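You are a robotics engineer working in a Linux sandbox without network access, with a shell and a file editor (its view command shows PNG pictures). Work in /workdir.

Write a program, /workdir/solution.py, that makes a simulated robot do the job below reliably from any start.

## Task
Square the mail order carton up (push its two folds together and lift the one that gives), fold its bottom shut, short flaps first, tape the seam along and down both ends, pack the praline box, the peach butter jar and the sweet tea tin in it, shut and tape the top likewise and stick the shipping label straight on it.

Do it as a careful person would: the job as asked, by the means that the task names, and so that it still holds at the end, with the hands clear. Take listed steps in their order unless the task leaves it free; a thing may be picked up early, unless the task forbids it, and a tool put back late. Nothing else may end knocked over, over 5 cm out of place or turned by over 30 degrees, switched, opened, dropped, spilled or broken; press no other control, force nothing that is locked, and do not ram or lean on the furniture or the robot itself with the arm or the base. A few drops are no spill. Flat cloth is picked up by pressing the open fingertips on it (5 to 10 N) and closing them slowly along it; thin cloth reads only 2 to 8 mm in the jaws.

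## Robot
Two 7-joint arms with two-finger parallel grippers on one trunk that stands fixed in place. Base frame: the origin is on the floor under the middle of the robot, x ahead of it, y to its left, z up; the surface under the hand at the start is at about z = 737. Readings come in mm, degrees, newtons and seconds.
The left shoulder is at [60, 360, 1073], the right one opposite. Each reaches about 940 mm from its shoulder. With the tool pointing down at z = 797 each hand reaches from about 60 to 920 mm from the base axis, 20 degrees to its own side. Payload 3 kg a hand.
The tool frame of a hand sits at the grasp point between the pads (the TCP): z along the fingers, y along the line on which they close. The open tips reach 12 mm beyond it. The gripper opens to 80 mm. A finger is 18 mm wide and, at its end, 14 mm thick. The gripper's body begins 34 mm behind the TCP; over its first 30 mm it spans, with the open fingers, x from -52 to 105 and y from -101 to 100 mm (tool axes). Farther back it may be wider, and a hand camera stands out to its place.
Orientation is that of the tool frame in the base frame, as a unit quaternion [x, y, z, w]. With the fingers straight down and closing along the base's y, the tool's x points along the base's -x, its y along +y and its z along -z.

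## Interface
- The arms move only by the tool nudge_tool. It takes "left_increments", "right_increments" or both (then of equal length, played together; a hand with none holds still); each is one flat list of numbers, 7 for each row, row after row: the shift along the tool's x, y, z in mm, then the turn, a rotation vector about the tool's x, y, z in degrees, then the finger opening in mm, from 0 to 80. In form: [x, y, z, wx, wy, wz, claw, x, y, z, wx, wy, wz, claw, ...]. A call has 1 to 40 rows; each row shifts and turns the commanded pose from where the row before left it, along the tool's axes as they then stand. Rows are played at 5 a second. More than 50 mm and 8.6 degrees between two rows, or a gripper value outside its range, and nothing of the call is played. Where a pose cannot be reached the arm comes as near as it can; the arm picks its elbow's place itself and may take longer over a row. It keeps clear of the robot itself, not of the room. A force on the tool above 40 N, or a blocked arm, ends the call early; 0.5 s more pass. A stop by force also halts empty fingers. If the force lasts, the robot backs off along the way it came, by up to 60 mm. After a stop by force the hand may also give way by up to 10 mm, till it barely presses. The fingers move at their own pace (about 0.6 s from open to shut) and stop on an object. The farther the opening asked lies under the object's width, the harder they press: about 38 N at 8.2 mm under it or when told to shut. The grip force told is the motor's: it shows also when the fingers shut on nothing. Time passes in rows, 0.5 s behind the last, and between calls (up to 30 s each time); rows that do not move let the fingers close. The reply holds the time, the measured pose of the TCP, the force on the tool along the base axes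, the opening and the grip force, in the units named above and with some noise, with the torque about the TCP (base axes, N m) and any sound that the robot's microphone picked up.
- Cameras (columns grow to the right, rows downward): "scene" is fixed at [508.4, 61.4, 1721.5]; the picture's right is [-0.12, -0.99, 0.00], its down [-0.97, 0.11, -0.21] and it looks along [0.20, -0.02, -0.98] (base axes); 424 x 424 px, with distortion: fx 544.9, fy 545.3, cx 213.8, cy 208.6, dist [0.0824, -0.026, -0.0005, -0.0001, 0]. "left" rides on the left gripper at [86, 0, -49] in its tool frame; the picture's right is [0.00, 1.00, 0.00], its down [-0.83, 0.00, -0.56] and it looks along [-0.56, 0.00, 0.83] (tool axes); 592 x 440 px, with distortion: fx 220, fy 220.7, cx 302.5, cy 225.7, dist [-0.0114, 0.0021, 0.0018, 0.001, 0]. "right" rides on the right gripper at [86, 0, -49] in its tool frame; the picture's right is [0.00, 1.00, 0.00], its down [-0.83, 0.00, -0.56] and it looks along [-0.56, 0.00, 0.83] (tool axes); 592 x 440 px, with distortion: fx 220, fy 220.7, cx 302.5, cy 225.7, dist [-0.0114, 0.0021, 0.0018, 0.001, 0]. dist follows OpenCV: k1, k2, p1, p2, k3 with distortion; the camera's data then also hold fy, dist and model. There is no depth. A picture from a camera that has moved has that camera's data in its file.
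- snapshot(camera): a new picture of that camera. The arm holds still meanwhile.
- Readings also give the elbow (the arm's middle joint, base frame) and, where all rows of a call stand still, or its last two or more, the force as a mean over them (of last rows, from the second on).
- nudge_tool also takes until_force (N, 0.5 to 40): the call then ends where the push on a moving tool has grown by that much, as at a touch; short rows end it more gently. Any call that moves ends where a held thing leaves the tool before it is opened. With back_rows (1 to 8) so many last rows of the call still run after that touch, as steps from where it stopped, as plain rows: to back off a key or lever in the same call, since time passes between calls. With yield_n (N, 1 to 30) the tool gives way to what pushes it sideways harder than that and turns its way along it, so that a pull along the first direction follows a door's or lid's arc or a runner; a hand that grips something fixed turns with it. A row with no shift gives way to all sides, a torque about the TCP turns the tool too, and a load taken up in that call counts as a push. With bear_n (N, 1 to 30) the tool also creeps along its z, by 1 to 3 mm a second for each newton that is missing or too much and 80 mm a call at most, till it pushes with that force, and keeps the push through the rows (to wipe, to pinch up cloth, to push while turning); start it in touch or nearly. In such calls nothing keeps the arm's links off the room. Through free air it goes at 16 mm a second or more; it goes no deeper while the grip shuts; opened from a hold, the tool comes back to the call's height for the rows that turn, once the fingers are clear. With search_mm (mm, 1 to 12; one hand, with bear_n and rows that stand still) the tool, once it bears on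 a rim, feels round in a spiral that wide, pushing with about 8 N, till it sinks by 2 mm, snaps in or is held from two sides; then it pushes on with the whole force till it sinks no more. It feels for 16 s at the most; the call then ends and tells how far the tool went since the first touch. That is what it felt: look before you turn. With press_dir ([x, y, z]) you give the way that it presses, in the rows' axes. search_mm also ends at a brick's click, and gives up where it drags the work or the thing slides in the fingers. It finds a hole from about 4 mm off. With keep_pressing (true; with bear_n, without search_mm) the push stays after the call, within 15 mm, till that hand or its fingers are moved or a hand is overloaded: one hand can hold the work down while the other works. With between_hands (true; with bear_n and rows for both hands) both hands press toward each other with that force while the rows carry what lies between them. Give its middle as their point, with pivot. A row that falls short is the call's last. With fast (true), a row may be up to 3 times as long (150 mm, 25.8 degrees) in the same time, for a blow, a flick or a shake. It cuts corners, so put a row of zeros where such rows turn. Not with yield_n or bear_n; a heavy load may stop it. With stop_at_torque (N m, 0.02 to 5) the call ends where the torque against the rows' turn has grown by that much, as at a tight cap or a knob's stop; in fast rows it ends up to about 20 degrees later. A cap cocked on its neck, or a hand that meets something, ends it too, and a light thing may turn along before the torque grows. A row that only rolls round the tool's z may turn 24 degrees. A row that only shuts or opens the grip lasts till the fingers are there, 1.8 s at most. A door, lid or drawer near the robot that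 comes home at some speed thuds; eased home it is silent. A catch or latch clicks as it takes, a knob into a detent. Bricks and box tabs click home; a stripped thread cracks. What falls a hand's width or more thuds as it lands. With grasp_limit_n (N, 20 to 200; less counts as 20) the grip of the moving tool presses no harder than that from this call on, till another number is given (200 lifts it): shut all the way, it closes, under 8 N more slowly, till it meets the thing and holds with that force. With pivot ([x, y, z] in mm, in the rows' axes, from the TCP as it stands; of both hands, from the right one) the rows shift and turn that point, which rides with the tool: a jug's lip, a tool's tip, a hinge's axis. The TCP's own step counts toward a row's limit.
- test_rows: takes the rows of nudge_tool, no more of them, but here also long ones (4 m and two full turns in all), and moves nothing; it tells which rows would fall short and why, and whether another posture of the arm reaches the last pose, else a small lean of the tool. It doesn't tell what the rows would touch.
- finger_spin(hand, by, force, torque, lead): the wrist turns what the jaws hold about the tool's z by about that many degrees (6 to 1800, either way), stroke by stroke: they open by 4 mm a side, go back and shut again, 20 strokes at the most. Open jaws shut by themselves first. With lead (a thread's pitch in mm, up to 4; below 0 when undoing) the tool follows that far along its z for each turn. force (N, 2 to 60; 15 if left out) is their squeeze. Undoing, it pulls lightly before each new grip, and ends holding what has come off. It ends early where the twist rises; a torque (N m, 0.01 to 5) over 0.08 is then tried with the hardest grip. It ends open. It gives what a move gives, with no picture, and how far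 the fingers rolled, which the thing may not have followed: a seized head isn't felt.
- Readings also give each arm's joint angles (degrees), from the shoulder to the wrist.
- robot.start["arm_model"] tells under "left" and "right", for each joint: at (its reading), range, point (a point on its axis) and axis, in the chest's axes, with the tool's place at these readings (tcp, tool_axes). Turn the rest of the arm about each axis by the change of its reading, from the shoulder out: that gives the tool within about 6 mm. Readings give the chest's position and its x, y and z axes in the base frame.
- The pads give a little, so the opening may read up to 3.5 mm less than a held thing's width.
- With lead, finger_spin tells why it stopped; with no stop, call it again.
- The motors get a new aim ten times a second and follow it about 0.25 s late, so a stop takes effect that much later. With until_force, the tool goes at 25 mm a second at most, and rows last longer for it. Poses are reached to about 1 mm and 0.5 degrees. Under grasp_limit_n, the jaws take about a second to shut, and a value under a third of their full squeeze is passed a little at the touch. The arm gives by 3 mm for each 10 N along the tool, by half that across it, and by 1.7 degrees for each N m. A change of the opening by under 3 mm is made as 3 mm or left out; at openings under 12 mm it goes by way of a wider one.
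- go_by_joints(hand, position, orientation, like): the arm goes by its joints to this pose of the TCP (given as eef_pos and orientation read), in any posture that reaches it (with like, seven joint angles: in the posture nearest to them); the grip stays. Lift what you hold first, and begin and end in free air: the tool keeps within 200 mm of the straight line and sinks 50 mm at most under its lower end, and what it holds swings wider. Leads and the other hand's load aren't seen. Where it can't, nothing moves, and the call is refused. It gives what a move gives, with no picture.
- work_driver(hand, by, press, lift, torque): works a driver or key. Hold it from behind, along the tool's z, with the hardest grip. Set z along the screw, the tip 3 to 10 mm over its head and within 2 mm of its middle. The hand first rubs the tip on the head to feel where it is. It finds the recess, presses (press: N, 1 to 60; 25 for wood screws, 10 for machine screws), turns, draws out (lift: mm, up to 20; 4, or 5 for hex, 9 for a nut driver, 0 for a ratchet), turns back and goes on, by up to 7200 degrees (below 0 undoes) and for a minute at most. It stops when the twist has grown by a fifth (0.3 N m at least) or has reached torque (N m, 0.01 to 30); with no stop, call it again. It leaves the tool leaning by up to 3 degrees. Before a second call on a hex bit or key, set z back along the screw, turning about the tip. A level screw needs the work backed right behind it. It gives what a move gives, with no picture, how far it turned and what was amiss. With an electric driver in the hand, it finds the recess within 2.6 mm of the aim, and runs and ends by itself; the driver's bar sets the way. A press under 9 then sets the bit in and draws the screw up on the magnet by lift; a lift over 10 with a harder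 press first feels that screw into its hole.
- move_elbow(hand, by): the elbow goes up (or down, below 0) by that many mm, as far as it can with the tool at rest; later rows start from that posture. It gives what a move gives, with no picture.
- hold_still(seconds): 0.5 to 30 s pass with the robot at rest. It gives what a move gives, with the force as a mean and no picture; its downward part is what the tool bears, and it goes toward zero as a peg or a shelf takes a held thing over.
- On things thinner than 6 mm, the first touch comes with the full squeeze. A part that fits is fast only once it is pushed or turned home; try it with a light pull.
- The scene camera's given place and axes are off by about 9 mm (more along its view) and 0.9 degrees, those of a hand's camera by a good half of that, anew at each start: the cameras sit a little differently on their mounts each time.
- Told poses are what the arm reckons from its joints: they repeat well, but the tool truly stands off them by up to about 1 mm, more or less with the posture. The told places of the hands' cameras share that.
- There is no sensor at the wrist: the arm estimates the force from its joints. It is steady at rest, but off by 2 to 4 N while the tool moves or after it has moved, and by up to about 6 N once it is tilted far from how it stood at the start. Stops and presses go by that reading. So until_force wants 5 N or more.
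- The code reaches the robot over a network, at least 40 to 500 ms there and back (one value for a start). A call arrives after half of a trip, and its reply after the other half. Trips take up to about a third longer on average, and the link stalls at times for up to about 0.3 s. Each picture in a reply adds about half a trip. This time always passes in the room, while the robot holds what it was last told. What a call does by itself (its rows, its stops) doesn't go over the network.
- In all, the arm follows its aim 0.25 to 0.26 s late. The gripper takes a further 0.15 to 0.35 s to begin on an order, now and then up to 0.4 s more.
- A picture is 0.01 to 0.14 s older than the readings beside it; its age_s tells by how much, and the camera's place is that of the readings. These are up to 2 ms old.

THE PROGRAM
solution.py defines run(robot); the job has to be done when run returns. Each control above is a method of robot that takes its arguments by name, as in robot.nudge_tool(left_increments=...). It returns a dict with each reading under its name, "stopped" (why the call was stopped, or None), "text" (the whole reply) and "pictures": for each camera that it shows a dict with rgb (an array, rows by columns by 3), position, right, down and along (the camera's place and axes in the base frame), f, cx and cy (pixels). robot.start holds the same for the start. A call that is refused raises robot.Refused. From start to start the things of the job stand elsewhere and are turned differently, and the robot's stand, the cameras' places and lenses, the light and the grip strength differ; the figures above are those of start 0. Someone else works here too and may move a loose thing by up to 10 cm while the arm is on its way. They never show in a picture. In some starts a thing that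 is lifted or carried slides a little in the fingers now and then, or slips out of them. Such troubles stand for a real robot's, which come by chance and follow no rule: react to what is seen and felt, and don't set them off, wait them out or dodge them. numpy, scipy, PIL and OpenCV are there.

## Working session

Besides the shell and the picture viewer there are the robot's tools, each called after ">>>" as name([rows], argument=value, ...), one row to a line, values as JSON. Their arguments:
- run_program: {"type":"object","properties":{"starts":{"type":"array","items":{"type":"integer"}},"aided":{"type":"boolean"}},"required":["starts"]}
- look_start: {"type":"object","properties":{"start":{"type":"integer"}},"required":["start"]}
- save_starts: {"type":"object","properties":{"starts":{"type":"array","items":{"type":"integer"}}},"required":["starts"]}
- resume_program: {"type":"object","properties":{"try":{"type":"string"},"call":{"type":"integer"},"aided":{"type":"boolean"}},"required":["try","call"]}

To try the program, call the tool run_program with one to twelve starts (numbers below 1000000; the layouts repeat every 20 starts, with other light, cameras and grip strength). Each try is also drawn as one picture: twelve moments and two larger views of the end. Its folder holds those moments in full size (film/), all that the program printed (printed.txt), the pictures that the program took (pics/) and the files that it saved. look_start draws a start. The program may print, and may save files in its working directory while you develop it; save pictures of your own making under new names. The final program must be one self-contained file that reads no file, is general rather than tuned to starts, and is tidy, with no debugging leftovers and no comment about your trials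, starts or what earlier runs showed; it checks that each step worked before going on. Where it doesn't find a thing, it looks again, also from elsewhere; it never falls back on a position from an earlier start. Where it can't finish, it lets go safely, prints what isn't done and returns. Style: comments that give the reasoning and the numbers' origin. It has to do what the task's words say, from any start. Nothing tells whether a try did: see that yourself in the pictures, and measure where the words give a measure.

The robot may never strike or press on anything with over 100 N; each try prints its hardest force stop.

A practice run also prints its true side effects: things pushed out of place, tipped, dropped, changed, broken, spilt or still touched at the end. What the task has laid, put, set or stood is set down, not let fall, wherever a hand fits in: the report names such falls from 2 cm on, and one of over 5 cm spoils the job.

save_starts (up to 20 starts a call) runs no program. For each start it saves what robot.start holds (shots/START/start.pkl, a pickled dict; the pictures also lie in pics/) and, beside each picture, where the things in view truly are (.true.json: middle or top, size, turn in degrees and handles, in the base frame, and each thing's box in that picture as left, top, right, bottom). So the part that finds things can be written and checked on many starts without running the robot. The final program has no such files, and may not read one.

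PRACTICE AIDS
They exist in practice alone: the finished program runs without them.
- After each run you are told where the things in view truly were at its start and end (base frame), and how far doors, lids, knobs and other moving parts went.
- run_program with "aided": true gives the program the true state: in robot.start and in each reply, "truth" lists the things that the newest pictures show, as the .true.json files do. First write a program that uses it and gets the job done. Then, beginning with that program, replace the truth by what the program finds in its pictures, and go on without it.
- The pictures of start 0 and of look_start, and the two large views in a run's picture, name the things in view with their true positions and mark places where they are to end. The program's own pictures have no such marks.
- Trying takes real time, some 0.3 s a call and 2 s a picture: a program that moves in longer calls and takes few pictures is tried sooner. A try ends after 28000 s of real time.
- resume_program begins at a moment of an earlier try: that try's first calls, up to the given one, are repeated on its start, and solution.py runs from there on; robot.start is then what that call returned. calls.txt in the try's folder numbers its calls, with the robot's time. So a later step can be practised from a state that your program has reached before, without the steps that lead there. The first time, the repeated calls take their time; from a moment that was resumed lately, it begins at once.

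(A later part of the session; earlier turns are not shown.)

View /workdir/tmp/a.png

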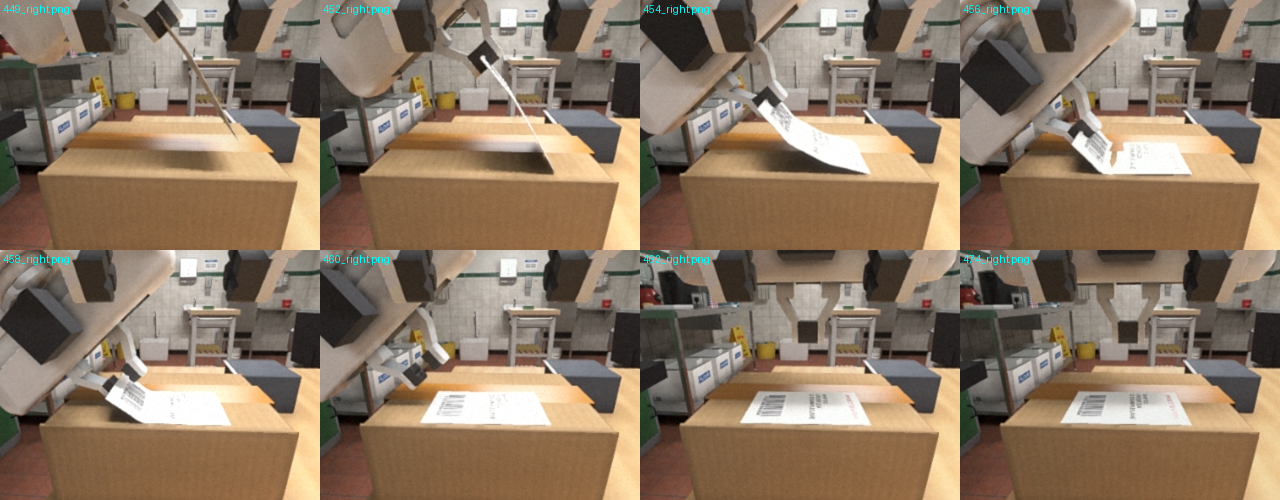

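```bash
cd /workdir; ls; ls src exp tools; wc -l src/* exp/* tools/*; cat src/base0.py src/x1.py
```

```text
exp
pics
runs
shots
solution.py
src
start0
tmp
tools
exp:
e1.py
e10.py
e11.py
e12.py
e13.py
e14.py
e15.py
e16.py
e17.py
e18.py
e19.py
e2.py
e20.py
e21.py
e22.py
e23.py
e24.py
e25.py
e26.py
e27.py
e28.py
e29.py
e3.py
e30.py
e31.py
e32.py
e33.py
e34.py
e35.py
e36.py
e37.py
e38.py
e39.py
e4.py
e5.py
e6.py
e7.py
e8.py
e9.py

src:
base0.py
x1.py

tools:
ikx.py
last.sh
mock.py
sheet.py
tab.py
vis.py
   82 src/base0.py
   22 src/x1.py
   21 exp/e1.py
   38 exp/e10.py
   16 exp/e11.py
   29 exp/e12.py
   17 exp/e13.py
   19 exp/e14.py
   21 exp/e15.py
   31 exp/e16.py
   28 exp/e17.py
   21 exp/e18.py
   36 exp/e19.py
   14 exp/e2.py
   35 exp/e20.py
   24 exp/e21.py
   21 exp/e22.py
   23 exp/e23.py
   27 exp/e24.py
   44 exp/e25.py
   40 exp/e26.py
   18 exp/e27.py
   47 exp/e28.py
   48 exp/e29.py
   30 exp/e3.py
   19 exp/e30.py
    8 exp/e31.py
   30 exp/e32.py
   45 exp/e33.py
   18 exp/e34.py
   22 exp/e35.py
   40 exp/e36.py
   44 exp/e37.py
   36 exp/e38.py
   18 exp/e39.py
   11 exp/e4.py
    8 exp/e5.py
   33 exp/e6.py
   32 exp/e7.py
   37 exp/e8.py
   19 exp/e9.py
   13 tools/ikx.py
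    4 tools/last.sh
   82 tools/mock.py
   16 tools/sheet.py
   16 tools/tab.py
   24 tools/vis.py
 1327 total
import numpy as np, cv2, pickle
from scipy.spatial.transform import Rotation as Rot
UP=np.array([0,0,1.]); HANDS=('left','right')
def unit(v):
    v=np.asarray(v,float); return v/np.linalg.norm(v)
def frame(z,x=None,y=None):
    z=unit(z)
    if x is not None:
        x=np.asarray(x,float); x=unit(x-z*(x@z)); y=np.cross(z,x)
    else:
        y=np.asarray(y,float); y=unit(y-z*(y@z)); x=np.cross(y,z)
    return np.column_stack([x,y,z])
def rot(axis,deg): return Rot.from_rotvec(unit(axis)*np.radians(deg)).as_matrix()
def cos(a): return np.cos(np.radians(a))
def sin(a): return np.sin(np.radians(a))
LOG=open('log.txt','w')
def log(*a):
    print(*[np.round(x,1).tolist() if isinstance(x,(np.ndarray,float)) else x for x in a],file=LOG,flush=True)
class Bot:
    def __init__(s,robot):
        s.r=robot; s.last=robot.start; s.n=0
        s.g={h:(0 if robot.start[h+'_grip_force']>5 else min(80,max(0,robot.start[h+'_grip_width']))) for h in HANDS}
        s.cmd={h:s.pose(h) for h in HANDS}; s.hist=[]
    def pose(s,h): return np.array(s.last[h+'_eef_pos'],float),Rot.from_quat(s.last[h+'_orientation']).as_matrix()
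    def F(s,h): return np.array(s.last[h+'_contact_force'])
    def T(s): return {t['name'].replace('mail order carton ','').replace('mail order ',''):t for t in s.last.get('truth',[])}
    def state(s):
        T=s.T(); g=lambda k:('%.0f'%T[k]['now'] if k in T else '?')
        o='wall %s/%s'%(g('left wall'),g('back wall'))
        for e in('bottom','top'): o+=' %s[%s]'%(e[0],' '.join(g(f'{w} {e} flap') for w in('left','right','front','back')))
        for k in ('carton',)+getattr(s,'watch',()):
            if k in T: o+=' %s %s y%.0f t%.0f'%(k[-3:],np.int_(T[k]['centre']).tolist(),T[k]['yaw'],T[k]['tilt'])
        return o
    def note(s,tag,hs=HANDS):
        o=f"#{s.n} {tag} t{s.last['time_s']} "
        for h in hs:
            o+=f"{h[0]}: e{np.round(s.pose(h)[0]-s.cmd[h][0],1).tolist()} F{np.int_(np.round(s.F(h))).tolist()} w{s.last[h+'_grip_width']} "
        extra={k:(v[11:50] if k=='stopped' else v) for k,v in s.last.items() if not(k.startswith('stopped in') or k.startswith(('left_','right_','chest')) or 'joints allow' in k or k in('stops so far','text','time_s','truth','pictures','arm_model')) and v}
        log((o+s.state()).replace(', ',','),str(extra)[:150] if extra else '')
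        s.hist.append((tag,{k:v for k,v in s.last.items() if k!='pictures'})); pickle.dump(s.hist,open('hist.pkl','wb'))
    def move(s,left=None,right=None,step=40,turn=8,tag='',**k):
        W={h:w for h,w in(('left',left),('right',right)) if w is not None}
        W={h:([w] if isinstance(w,tuple) else w) for h,w in W.items()}
        rows={h:[] for h in W}; cur={h:s.cmd[h] for h in W}
        for i in range(max(map(len,W.values()))):
            seg={}; n=1
            for h in W:
                w=W[h][min(i,len(W[h])-1)]; p,R=cur[h]
                q=p if w[0] is None else np.asarray(w[0],float); Q=R if w[1] is None else w[1]
                if len(w)>2: s.g[h]=w[2]
                rv=Rot.from_matrix(R.T@Q).as_rotvec(); seg[h]=(R,q-p,rv); cur[h]=(q,Q)
                n=max(n,int(np.ceil(max(np.linalg.norm(q-p)/step,np.degrees(np.linalg.norm(rv))/turn))))
            for h,(R,d,rv) in seg.items():
                for j in range(n):
                    rows[h].append([*(R.T@d/n),*np.degrees(rv/n),s.g[h]]); R=R@Rot.from_rotvec(rv/n).as_matrix()
        N=len(next(iter(rows.values())))
        for i in range(0,N,40):
            s.last=s.r.nudge_tool(**{h+'_increments':[float(x) for a in rows[h][i:i+40] for x in a] for h in W},**k); s.n+=1
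            if s.last['stopped'] or any('out of reach' in x for x in s.last): break
        s.cmd.update(cur); s.note(tag)
        if any('out of reach' in x for x in s.last): raise RuntimeError('reach '+tag)
        if s.last['stopped'] and 'until_force' not in k: raise RuntimeError(s.last['stopped'])
        for h in W:
            if s.last['stopped'] or k or np.linalg.norm(s.pose(h)[0]-cur[h][0])>30: s.cmd[h]=s.pose(h)
        return s.last['stopped']
    def sync(s):
        for h in HANDS: s.cmd[h]=s.pose(h)
    def elbow(s,h,by): s.last=s.r.move_elbow(hand=h,by=by); s.n+=1; s.cmd[h]=s.pose(h); log('elbow',s.last[h+'_joint angles'],s.last[h+'_elbow'])
    def grip(s,h,w,**k): return s.move(**{h:[(None,None,w)]*3},tag='grip',**k)
    def wait(s,t): s.last=s.r.hold_still(seconds=t); s.n+=1; s.note('wait')
    def snap(s,*cs):
        for c in cs: r=s.r.snapshot(camera=c); s.n+=1
        return r
    def joints(s,h,p,R,like=None):
        k={} if like is None else dict(like=[float(x) for x in like])
        s.last=s.r.go_by_joints(hand=h,position=[float(x) for x in p],orientation=Rot.from_matrix(R).as_quat().tolist(),**k); s.n+=1
        s.cmd[h]=(np.asarray(p,float),R); s.note('joints')
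    def look(s,h,cam,at,up=(0,0,1)):
        a=unit(np.subtract(at,cam)); d=np.asarray(up,float); d=unit(d-a*(a@d)); r=np.cross(d,a)
        C=np.column_stack([r,d,a]); Ct=np.array([[0,1,0],[-.8267,0,-.5627],[-.5627,0,.8267]]).T
        R=Rot.from_matrix(C@Ct.T).as_matrix(); p=np.asarray(cam)-R@[86,0,-49]
        s.move(**{h:(p,R)},tag='look'); return s.snap(h)
class Box:
    def __init__(s,b,z):
        I=b.T().get('inside') or dict(top=[670,-68],yaw=-1); s.c=np.array([*I['top'][:2],z]); s.ex=np.array([cos(I['yaw']),sin(I['yaw']),0]); s.ex*=np.sign(s.ex[0]); s.ey=np.cross(UP,s.ex)
    def __call__(s,x,y,z): return s.c+x*s.ex+y*s.ey+z*UP
def both(f,*L): return dict(left=[f(1,*a) for a in L],right=[f(-1,*a) for a in L])
def on_flap(hinge,out,a,R,side,w,L=14):
    d=UP*cos(a)-out*sin(a); n=side*(out*cos(a)+UP*sin(a)); sg=-side*np.sign(R[:,0]@out)
    edge=hinge+70*d+1.75*n
    q=edge+L*R[:,2] if n@R[:,2]>0 else edge-L*d
    q=q+n*max(0,-n@(q-sg*17.5*R[:,0]-edge))
    return (q-R@[sg*8.75,0,12],R,w)
def up(w,dz,d=0): return (w[0]+dz*UP+d,)+tuple(w[1:])
def brief(b):
    def note(tag,hs=None):
        b.hist.append((tag,{k:v for k,v in b.last.items() if k!='pictures'})); pickle.dump(b.hist,open('hist.pkl','wb'))
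        if tag: log(f"#{b.n} {tag} {np.int_(np.round(b.F('left'))).tolist()} {np.int_(np.round(b.F('right'))).tolist()} w{b.last['left_grip_width']}/{b.last['right_grip_width']} {b.state().split('] ',1)[1]}".replace(', ',','),b.last.get('heard') or '','STOP' if b.last['stopped'] else '')
    if 'MOCK' not in globals(): b.note=note
FINGERS=np.array([[sx*np.interp(z,[-34,12],[10.5,8.75]),sy*np.interp(z,[-34,12],[26,14]),z] for z in np.arange(-34,12.1,1) for sx in np.linspace(-1,1,9) for sy in np.linspace(-1,1,9)])
def against(hinge,out,a,R,side=1,L=17):
    d=UP*cos(a)-out*sin(a); n=side*(out*cos(a)+UP*sin(a)); P=(FINGERS-[0,0,12])@R.T
    h=(P@n)[P@d<=L].min()
    return (hinge+(70-L)*d+(1.75-h)*n-12*R[:,2],R,0)
```

```bash
cd /workdir; for i in 10 11 12 15 16 17 18 19 20; do echo "### e$i"; cat exp/e$i.py; done
```

```text
### e10
def run(robot):
    b=Bot(robot); T=b.T(); C=T['carton']
    c=np.array(C['centre']); c[2]=C['foot_top_z'][0]; u=np.array([cos(C['yaw']),sin(C['yaw']),0]); v=np.cross(UP,u)
    P=lambda a,bb,z:c+a*u+bb*v+z*UP
    c=c-25*v
    side=np.array([-8.7,0,12.])
    def L(q,lean=0):
        R=frame(-UP*cos(lean)+u*sin(lean),x=-u); return (q-R@side,R,24)
    def Rr(q,lean=0):
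        R=frame(-UP*cos(lean)-u*sin(lean),x=u); return (q-R@side,R,24)
    b.move(left=L(P(-106,0,150),10),right=Rr(P(248,0,150),10))
    b.move(left=L(P(-106,0,3.5),10),right=Rr(P(248,0,8),10),step=20)
    b.move(left=L(P(-100+15,0,3.5),10),right=Rr(P(240-15,0,8),10),step=3,tag='squeeze')
    def both(ts,dv=0):
        l=[];r=[]
        for t,s in ts:
            l.append(L(P(-100+s,dv,3.5),10)); r.append(Rr(P(100+140*cos(t)-s,dv,3+140*sin(t)),np.interp(t,[10,48],[10,-10])))
        return dict(left=l,right=r)
    sq=lambda t:np.interp(t,[2,15,27,39,50],[15,13,10,6,4])
    for a,e in((2,8),(8,16),(16,30),(30,48)):
        b.move(**both([(t,sq(t)) for t in np.linspace(a,e,7)[1:]]),tag=f'arc{e}')
    b.move(**both([(48,4)],-60),step=6,tag='drag')
    b.move(**both([(t,np.interp(t,[28,48],[0,4])) for t in np.linspace(48,28,7)[1:]],-60),tag='back')
    b.move(**both([(28,-10)],-60),step=2,tag='off')
    b.move(left=L(P(-130,-60,150)))
    c=c-35*v
    if 'MOCK' not in globals(): c[:2]=b.T()['carton']['centre'][:2]
    RP=frame(v,x=u)
    b.move(left=[(P(-100,-200,150),frame(v-UP+.5*u,x=UP),30),(P(0,-170,2),RP,30)])
    b.snap('left','scene')
    b.move(left=(P(0,-112,2),RP,20),step=8); b.grip('left',0)
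    arc=lambda t:Rr(P(103+140*cos(t),0,140*sin(t)-14))
    b.move(right=Rr(P(115+140*cos(28),0,140*sin(28)-24)))
    for a,e in((24,45),(45,70),(70,90),(90,110)):
        b.move(right=[arc(t) for t in np.linspace(a,e,8)[1:]],tag=f'arc{e}')
    b.snap('left','scene')
    b.move(right=[arc(t) for t in np.linspace(110,65,15)[1:]],tag='back')
    b.wait(5); b.snap('left','scene')
### e11
def run(robot):
    b=Bot(robot)
    c=np.array([649,-50,743.]); u=np.array([cos(-94),sin(-94),0]); v=np.cross(UP,u)
    P=lambda a,bb,z:c+a*u+bb*v+z*UP
    side=np.array([-8.7,0,12.])
    def Rr(q,lean=0):
        R=frame(-UP*cos(lean)-u*sin(lean),x=u); return (q-R@side,R,24)
    b.move(right=[Rr(P(103+140*cos(t),0,140*sin(t)-14)) for t in(70,75,80,85,90)])
    b.move(right=(b.cmd['right'][0]+110*u,None),left=(b.cmd['left'][0]+110*u,None),step=15); c=c+110*u
    arc=lambda t:Rr(P(100+125*cos(t)+3.5*sin(t),0,3.5+125*sin(t)-3.5*cos(t)))
    cur=90
    for e in (130,-2,70,130,-8,70,140,-8,70,145,-8,70):
        if e<0: b.wait(-e); continue
        b.move(right=[arc(t) for t in np.linspace(cur,e,int(abs(e-cur)/5)+2)[1:]],tag=f'arc{e}'); cur=e
        if e==70 and b.T()['left wall']['now']>87: break
    b.snap('left','right','scene')
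### e12
def run(robot):
    b=Bot(robot)
    p,R=b.cmd['right']; b.move(right=[(p+60*UP,R),((560,-380,1050),R,0)])
    p,R=b.cmd['left']; v=R[:,2].copy(); u=R[:,0].copy()
    ex=np.array([1,0,0.]); ey=np.cross(UP,ex); c=np.array([680,-70,743.]); H=171
    B=lambda x,y,z:c+x*ex+y*ey+z*UP
    RD=frame(-UP,x=-ex)
    b.grip('left',30); R2=frame(v,x=-u); p2=p+143*UP-5*u
    b.move(left=[(p-60*v,R),(p2-60*v,frame(v,x=UP)),(p2-60*v,R2),(p2+4*v,R2)]); b.grip('left',0)
    b.move(left=[(p2+60*UP,R2),(B(0,72,H+57+70),RD)],step=20,turn=6); b.snap('scene')
    b.move(left=(B(0,72,H+57+5),RD),step=6)
    b.move(left=(B(0,72,H+57),RD),step=2)
    def LF(a):
        d=UP*cos(a)-ey*sin(a); return (B(0,70,H)+57*d+2*(ey*cos(a)+UP*sin(a)),frame(-d,x=-ex))
    b.move(left=[LF(a) for a in np.linspace(0,-60,11)[1:]],tag='lean')
    b.look('right',B(-200,-250,330),B(0,0,130))
    RR=frame(-UP,x=-ey); RF=frame(-UP+.3*ex,x=-ey)
    def FF(out,dist,h,a,r=50,half=14):
        d=UP*cos(a)-out*sin(a); n=out*cos(a)+UP*sin(a)
        return (B(0,0,h)+dist*out+r*d+(3.5+half*abs(cos(a)))*n-12*RF[:,2],RF,0)
    def SP(out,dist,h,a,r=50,half=9):
        d=UP*cos(a)-out*sin(a); n=out*cos(a)+UP*sin(a)
        return (B(0,0,h)+dist*out+r*d-(half*abs(cos(a)))*n+12*UP,RR,0)
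    b.move(right=[(B(0,-40,H+130),RR,0),SP(-ey,70,H,25)])
    b.move(right=[SP(-ey,70,H,a) for a in np.linspace(25,-90,16)],tag='spread'); b.wait(3)
    b.move(right=[SP(-ey,70,H,a) for a in np.linspace(-90,0,8)]+[(B(0,-40,H+110),RR),(B(125,0,H+100),RF)],tag='free'); b.snap('right','left')
    b.move(right=[FF(ex,100,H-3.5,a) for a in np.linspace(-12,90,16)],tag='far',step=15)
    b.move(right=[FF(ex,100,H-3.5,a) for a in np.linspace(90,110,4)],tag='far')
    b.snap('right','left')
### e15
def run(robot):
    b=Bot(robot); b.g['right']=0
    ex=np.array([1,0,0.]); ey=np.cross(UP,ex); c=np.array([671,-71,743.]); H=172
    B=lambda x,y,z:c+x*ex+y*ey+z*UP
    b.grip('left',20); b.move(left=(b.cmd['left'][0]+60*UP,None)); b.snap('scene','left')
    def piv():
        log(*[f"{k[:2]}{np.int_(t['pivot']).tolist()}" for k,t in b.T().items() if 'bottom flap' in k])
    piv(); T=b.T()
    if 'MOCK' not in globals(): c[:2]=(np.array(T['left bottom flap']['pivot'])+T['right bottom flap']['pivot'])[:2]/2
    RL=frame(-UP*cos(25)-ey*sin(25),x=-ey); edge=np.array([-8.7,0,12.])
    def top(out,dist,h,a,r):
        d=UP*cos(a)-out*sin(a); n=out*cos(a)+UP*sin(a)
        return B(0,0,h)+dist*out+r*d+3.5*n
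    for s in(-1,1):
        F=lambda a,up=0:(top(s*ex,100,H-3.5,a,70-np.interp(a,[0,20,60],[5,5,0]))-28*ey-RL@edge+up*UP,RL,0)
        b.move(left=F(0,40)); b.move(left=F(0,10),step=10); b.snap('left'); b.move(left=F(0),step=3,tag='on')
        for a0,a1 in((0,15),(15,40),(40,70),(70,95)):
            b.move(left=[F(a) for a in np.linspace(a0,a1,7)[1:]],tag=f'f{a1}')
        b.wait(3); b.snap('left')
        b.move(left=[F(a) for a in (80,65,50)]+[F(45,50)],step=10,tag='off'); piv()
    b.snap('left','scene')
### e16
def run(robot):
    b=Bot(robot); b.g['right']=0
    ex=np.array([cos(-2),sin(-2),0.]); ey=np.cross(UP,ex); c=np.array([665,-66.5,743.]); H=172
    B=lambda x,y,z:c+x*ex+y*ey+z*UP
    b.elbow('left',-120)
    RL=frame(-UP*cos(25)-ey*sin(25),x=-ey); edge=np.array([-8.7,0,12.])
    def top(out,dist,h,a,r):
        d=UP*cos(a)-out*sin(a); n=out*cos(a)+UP*sin(a)
        return B(0,0,h)+dist*out+r*d+3.5*n
    RF=lambda a:rot(ey,-np.interp(a,[0,50],[8,0]))@RL
    F=lambda a,up=0:(top(ex,100,H-3.5,a,70-np.interp(a,[0,20,60],[5,5,0]))-28*ey-RF(a)@edge+up*UP,RF(a),0)
    b.move(left=F(0,10),step=10); b.move(left=F(0),step=3,tag='on')
    for a0,a1 in((0,15),(15,40),(40,70),(70,100)):
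        b.move(left=[F(a) for a in np.linspace(a0,a1,7)[1:]],tag=f'f{a1}')
    b.wait(2)
    b.move(left=[F(a) for a in (80,65,50)]+[F(50,15)],step=10,tag='off')
    M=lambda y,h,l:(lambda R:(B(0,y,H+h)-R@edge,R,80))(frame(-UP*cos(l)-ey*sin(l),x=-ey))
    b.move(left=[M(-28,60,25)]*5); b.snap('left')
    b.move(left=M(-28,-2,25),step=5,tag='both')
    RR=frame(-UP*cos(55)+ey*sin(55),x=-ex)
    G=lambda a,r=50:(top(-ey,70,H,a,r)-80*ex-RR@[0,np.interp(a,[25,45],[14,-14]),12],RR,0)
    b.move(right=[(G(0)[0]-100*ey+30*UP,RR),(G(0)[0]-15*ey,RR)]); b.snap('right','scene')
    b.move(right=[G(a) for a in np.linspace(0,20,6)],step=5,tag='r20')
    b.move(right=[G(a) for a in np.linspace(20,32,4)],step=5,tag='r32'); b.snap('right')
    b.move(left=[M(-20,15,25),M(-10,60,25),M(20,110,25)],step=6,tag='up'); b.snap('right')
    LL=frame(-UP*cos(55)-ey*sin(55),x=-ex)
    K=lambda a,r=50:(top(ey,70,H,a,r)+50*ex-LL@[0,np.interp(a,[25,45],[-14,14]),12],LL,0)
    b.move(left=[(B(30,150,H+160),LL,0),(K(0)[0]+25*ey,LL)])
    b.move(right=[G(a) for a in np.linspace(32,90,12)],step=5,tag='r90'); b.wait(2); b.snap('right')
    b.move(left=[K(a) for a in np.linspace(0,45,10)],step=5,tag='l45')
    b.move(left=[K(a) for a in np.linspace(45,90,10)],step=5,tag='l90'); b.wait(2); b.snap('right','left')
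### e17
def run(robot):
    b=Bot(robot); b.g['right']=0
    ex=np.array([cos(-1),sin(-1),0.]); ey=np.cross(UP,ex); c=np.array([664,-68,743.]); H=172
    B=lambda x,y,z:c+x*ex+y*ey+z*UP
    edge=np.array([-8.7,0,12.])
    def top(out,dist,h,a,r,off=3.5):
        d=UP*cos(a)-out*sin(a); n=out*cos(a)+UP*sin(a)
        return B(0,0,h)+dist*out+r*d+off*n
    G=lambda a,x=-94:(top(-ey,71.7,H,a,38,0)+x*ex,frame(ex,x=UP*cos(a)+ey*sin(a)))
    b.move(right=[(B(-180,-200,H+80),frame(.7*ex-UP-.5*ey,x=UP),36),G(0,-150)]); b.snap('right')
    b.move(right=G(0),step=10); b.grip('right',0)
    M=lambda y,h,l,w=80,x=0:(lambda R:(B(x,y,H+h)-R@edge,R,w))(frame(-UP*cos(l)-ey*sin(l),x=-ey))
    b.move(left=M(-10,55,19)); b.move(left=M(-10,-3,19),step=5,tag='both'); b.snap('right')
    b.move(right=[G(a) for a in np.linspace(0,25,6)],tag='r25')
    b.move(right=[G(a) for a in np.linspace(25,42,4)],tag='r42'); b.snap('right')
    b.move(left=[M(-5,15,19),M(5,55,19),M(5,70,19,0)],step=8,tag='up')
    b.move(right=[G(a) for a in np.linspace(42,50,3)],tag='r50')
    F=lambda out,a,d,x=0:(lambda q:M((q-c)@ey,q[2]-c[2]-H,10,0,x))(top(out,70,H,a,70-d))
    b.move(left=[M(-14,60,10,0),F(-ey,48,3)],step=4,tag='on')
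    b.grip('right',12); b.move(right=G(50,-160),step=15,tag='out'); b.move(right=G(0,-200)); b.snap('right')
    b.move(left=[F(-ey,a,4) for a in np.linspace(48,90,9)],tag='r90'); b.wait(2); b.snap('right')
    b.move(left=[M(-10,60,10,0),M(0,100,10,0)],tag='up')
    R=frame(-UP,x=-ex)
    K=lambda a,up=0:(top(ey,70,H,a,70-np.interp(a,[0,20,60,90],[5,5,3,8]),2)+(12+up)*UP,R,0)
    b.move(left=K(0,30)); b.move(left=K(0),step=4,tag='on')
    for a0,a1 in((0,30),(30,60),(60,90)):
        b.move(left=[K(a) for a in np.linspace(a0,a1,8)[1:]],tag=f'l{a1}')
    b.wait(2); b.snap('right')
### e18
def run(robot):
    b=Bot(robot); b.g['right']=0; b.g['left']=0
    ex=np.array([cos(-1),sin(-1),0.]); ey=np.cross(UP,ex); c=np.array([664,-68,743.]); H=172
    B=lambda x,y,z:c+x*ex+y*ey+z*UP
    def top(out,dist,h,a,r,off=3.5):
        d=UP*cos(a)-out*sin(a); n=out*cos(a)+UP*sin(a)
        return B(0,0,h)+dist*out+r*d+off*n
    G=lambda a,x=-94:(top(-ey,71.7,H,a,38,0)+x*ex,frame(ex,x=UP*cos(a)+ey*sin(a)))
    R=frame(-UP,x=-ex)
    K=lambda out,a,up=0:(top(out,71.7,H,a,70,1.7*sin(a))+(12+up-np.interp(a,[0,20,60,90],[5,5,3,4]))*UP,R,0)
    b.move(left=[K(-ey,49,30),K(-ey,49,10)]); b.move(left=K(-ey,49),step=3,tag='on')
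    b.grip('right',12); b.move(right=G(50,-150),step=10,tag='out'); b.move(right=G(0,-190)); b.snap('right')
    for a0,a1 in((49,70),(70,90)): b.move(left=[K(-ey,a) for a in np.linspace(a0,a1,6)],tag=f'r{a1}')
    b.wait(3); b.snap('right')
    b.move(left=[K(-ey,a) for a in(80,70,60,50)]+[K(-ey,48,20),K(ey,0,30)],tag='up',step=12)
    b.move(left=K(ey,0),step=4,tag='on')
    for a0,a1 in((0,30),(30,60),(60,90)):
        b.move(left=[K(ey,a) for a in np.linspace(a0,a1,8)[1:]],tag=f'l{a1}')
    b.wait(3); b.snap('right','left')
    for k,t in b.T().items():
        if 'bottom flap' in k: log(k,t['centre'],t['pivot'])
### e19
def run(robot):
    b=Bot(robot); b.g['left']=0; b.watch=('red tape gun',)
    ex=np.array([cos(-1.4),sin(-1.4),0.]); ey=np.cross(UP,ex); c=np.array([668,-71.5,743.]); H=172
    B=lambda x,y,z:c+x*ex+y*ey+z*UP
    def top(out,dist,h,a,r,off=3.5):
        d=UP*cos(a)-out*sin(a); n=out*cos(a)+UP*sin(a)
        return B(0,0,h)+dist*out+r*d+off*n
    R=frame(-UP,x=-ex)
    K=lambda out,a,up=0:(top(out,71.7,H,a,70,1.7*sin(a))+(12+up-np.interp(a,[0,20,60,90],[5,5,3,4]))*UP,R,0)
    b.move(left=[K(ey,a) for a in(80,70,60,50)]+[K(ey,48,20)],tag='up',step=12); b.snap('right')
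    g=np.array([739,-444,772.]); X=np.array([cos(6),sin(6),0]); Y=np.cross(UP,X); be=30
    gp=g-38*X-17*Y; RG=frame(-UP*cos(be)+X*sin(be),x=X)
    b.move(right=[(B(-180,-250,H+60),frame(.7*ex-UP-.5*ey,x=UP),60),(gp+120*UP,RG,60)])
    RH=frame(-UP*cos(50)+ex*sin(50),x=UP); edge=np.array([-8.7,0,12.])
    Hd=lambda a,up=0:(B(-72,0,H+70*cos(a)+1.7+up)-RH@edge,RH,float(np.clip(2*(71.7-70*sin(a))-6,12,80)))
    b.move(left=[(B(0,0,H+110),R),(B(-40,0,H+130),frame(-UP+.3*ex-.3*ey,x=ey)),Hd(42,15)])
    b.move(left=[Hd(a) for a in np.linspace(42,90,14)]+[Hd(90,-6)],tag='hold'); b.snap('left')
    b.move(right=(gp+15*UP,RG,60),step=20)
    b.move(right=(gp-6*UP,RG,60),step=2,until_force=6)
    roller=RG.T@(g+141.5*X-50.5*Y-b.cmd['right'][0]); gp=b.cmd['right'][0]; log(gp-g,roller)
    b.grip('right',0); b.snap('right')
    b.sync(); b.move(left=Hd(90,-7),step=2,tag='press')
    b.move(right=(gp+30*UP,RG),step=5)
    b.move(right=(gp+300*UP-30*X,RG),step=20)
    def G(q,a):
        Xg=ex*cos(a)-UP*sin(a); R=frame(ey*cos(be)+Xg*sin(be),x=Xg); return (q-R@roller,R)
    T=H+1.75; W=103.75
    b.move(right=[G(B(W+50,-150,T+40),60),G(B(W+35,0,T+20),75)],turn=6); log(b.last['right_joint angles']); b.snap('right','scene')
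    b.move(right=G(B(W+25,0,T-50),75),step=10); b.snap('left')
    b.move(right=G(B(W+12,0,T-50),75),step=3)
    b.move(right=G(B(W+8,0,T-50),75),step=2,tag='press'); b.snap('left')
    for z in(-40,-20,0): b.move(right=G(B(W+8,0,T+z),75),step=4,tag=f'z{z}')
    b.move(right=[G(B(W+8*cos(t),0,T+8*sin(t)),75) for t in(30,60,90)],step=3,tag='corner'); b.snap('left')
    for x in(80,50,20): b.move(right=G(B(x,0,T+6),75),step=5,tag=f'x{x}')
    b.snap('scene','left','right')
    log(list(b.T()))
### e20
def run(robot):
    b=Bot(robot); b.g['left']=0; b.watch=('red tape gun',)
    ex=np.array([cos(-1.4),sin(-1.4),0.]); ey=np.cross(UP,ex); c=np.array([668,-71.5,743.]); H=172
    B=lambda x,y,z:c+x*ex+y*ey+z*UP
    def top(out,dist,h,a,r,off=3.5):
        d=UP*cos(a)-out*sin(a); n=out*cos(a)+UP*sin(a)
        return B(0,0,h)+dist*out+r*d+off*n
    R=frame(-UP,x=-ex)
    K=lambda out,a,up=0:(top(out,71.7,H,a,70,1.7*sin(a))+(12+up-np.interp(a,[0,20,60,90],[5,5,3,4]))*UP,R,0)
    g=np.array([739,-444,772.]); X=np.array([cos(6),sin(6),0]); Y=np.cross(UP,X); be=30
    gp=g-38*X-17*Y; RG=frame(-UP*cos(be)+X*sin(be),x=X)
    RH=frame(-UP*cos(50)+ex*sin(50),x=UP); edge=np.array([-8.7,0,12.])
    Hd=lambda a,up=0:(B(-72,0,H+70*cos(a)+1.7+up)-RH@edge,RH,52)
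    b.grip('left',52); b.move(left=Hd(42,20),until_force=20); b.sync(); b.move(left=Hd(42,15))
    for u in(45,30,15,5,-3,-8): b.move(left=Hd(90,u),step=4,tag=f'hold{u}')
    b.snap('left')
    b.move(right=(gp+15*UP,RG,60),step=20)
    b.move(right=(gp-6*UP,RG,60),step=2,until_force=6)
    roller=RG.T@(g+141.5*X-50.5*Y-b.cmd['right'][0]); gp=b.cmd['right'][0]; log(gp-g,roller)
    b.grip('right',0); b.snap('right')
    b.sync(); b.move(left=Hd(90,-9),step=2,tag='press')
    b.move(right=(gp+30*UP,RG),step=5)
    b.move(right=(gp+300*UP-30*X,RG),step=20)
    def G(q,a):
        Xg=ex*cos(a)-UP*sin(a); R=frame(ey*cos(be)+Xg*sin(be),x=Xg); return (q-R@roller,R)
    T=H+1.75; W=103.75
    b.move(right=[G(B(W+50,-150,T+40),60),G(B(W+35,0,T+20),75)],turn=6); log(b.last['right_joint angles']); b.snap('right','scene')
    b.move(right=G(B(W+25,0,T-50),75),step=10); b.snap('left')
    b.move(right=G(B(W+12,0,T-50),75),step=3)
    b.move(right=G(B(W+8,0,T-50),75),step=2,tag='press'); b.snap('left')
    for z in(-40,-20,0): b.move(right=G(B(W+8,0,T+z),75),step=4,tag=f'z{z}')
    b.move(right=[G(B(W+8*cos(t),0,T+8*sin(t)),75) for t in(30,60,90)],step=3,tag='corner'); b.snap('left')
    for x in(80,50,20): b.move(right=G(B(x,0,T+6),75),step=5,tag=f'x{x}')
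    b.snap('scene','left','right')
    log(list(b.T()))
```

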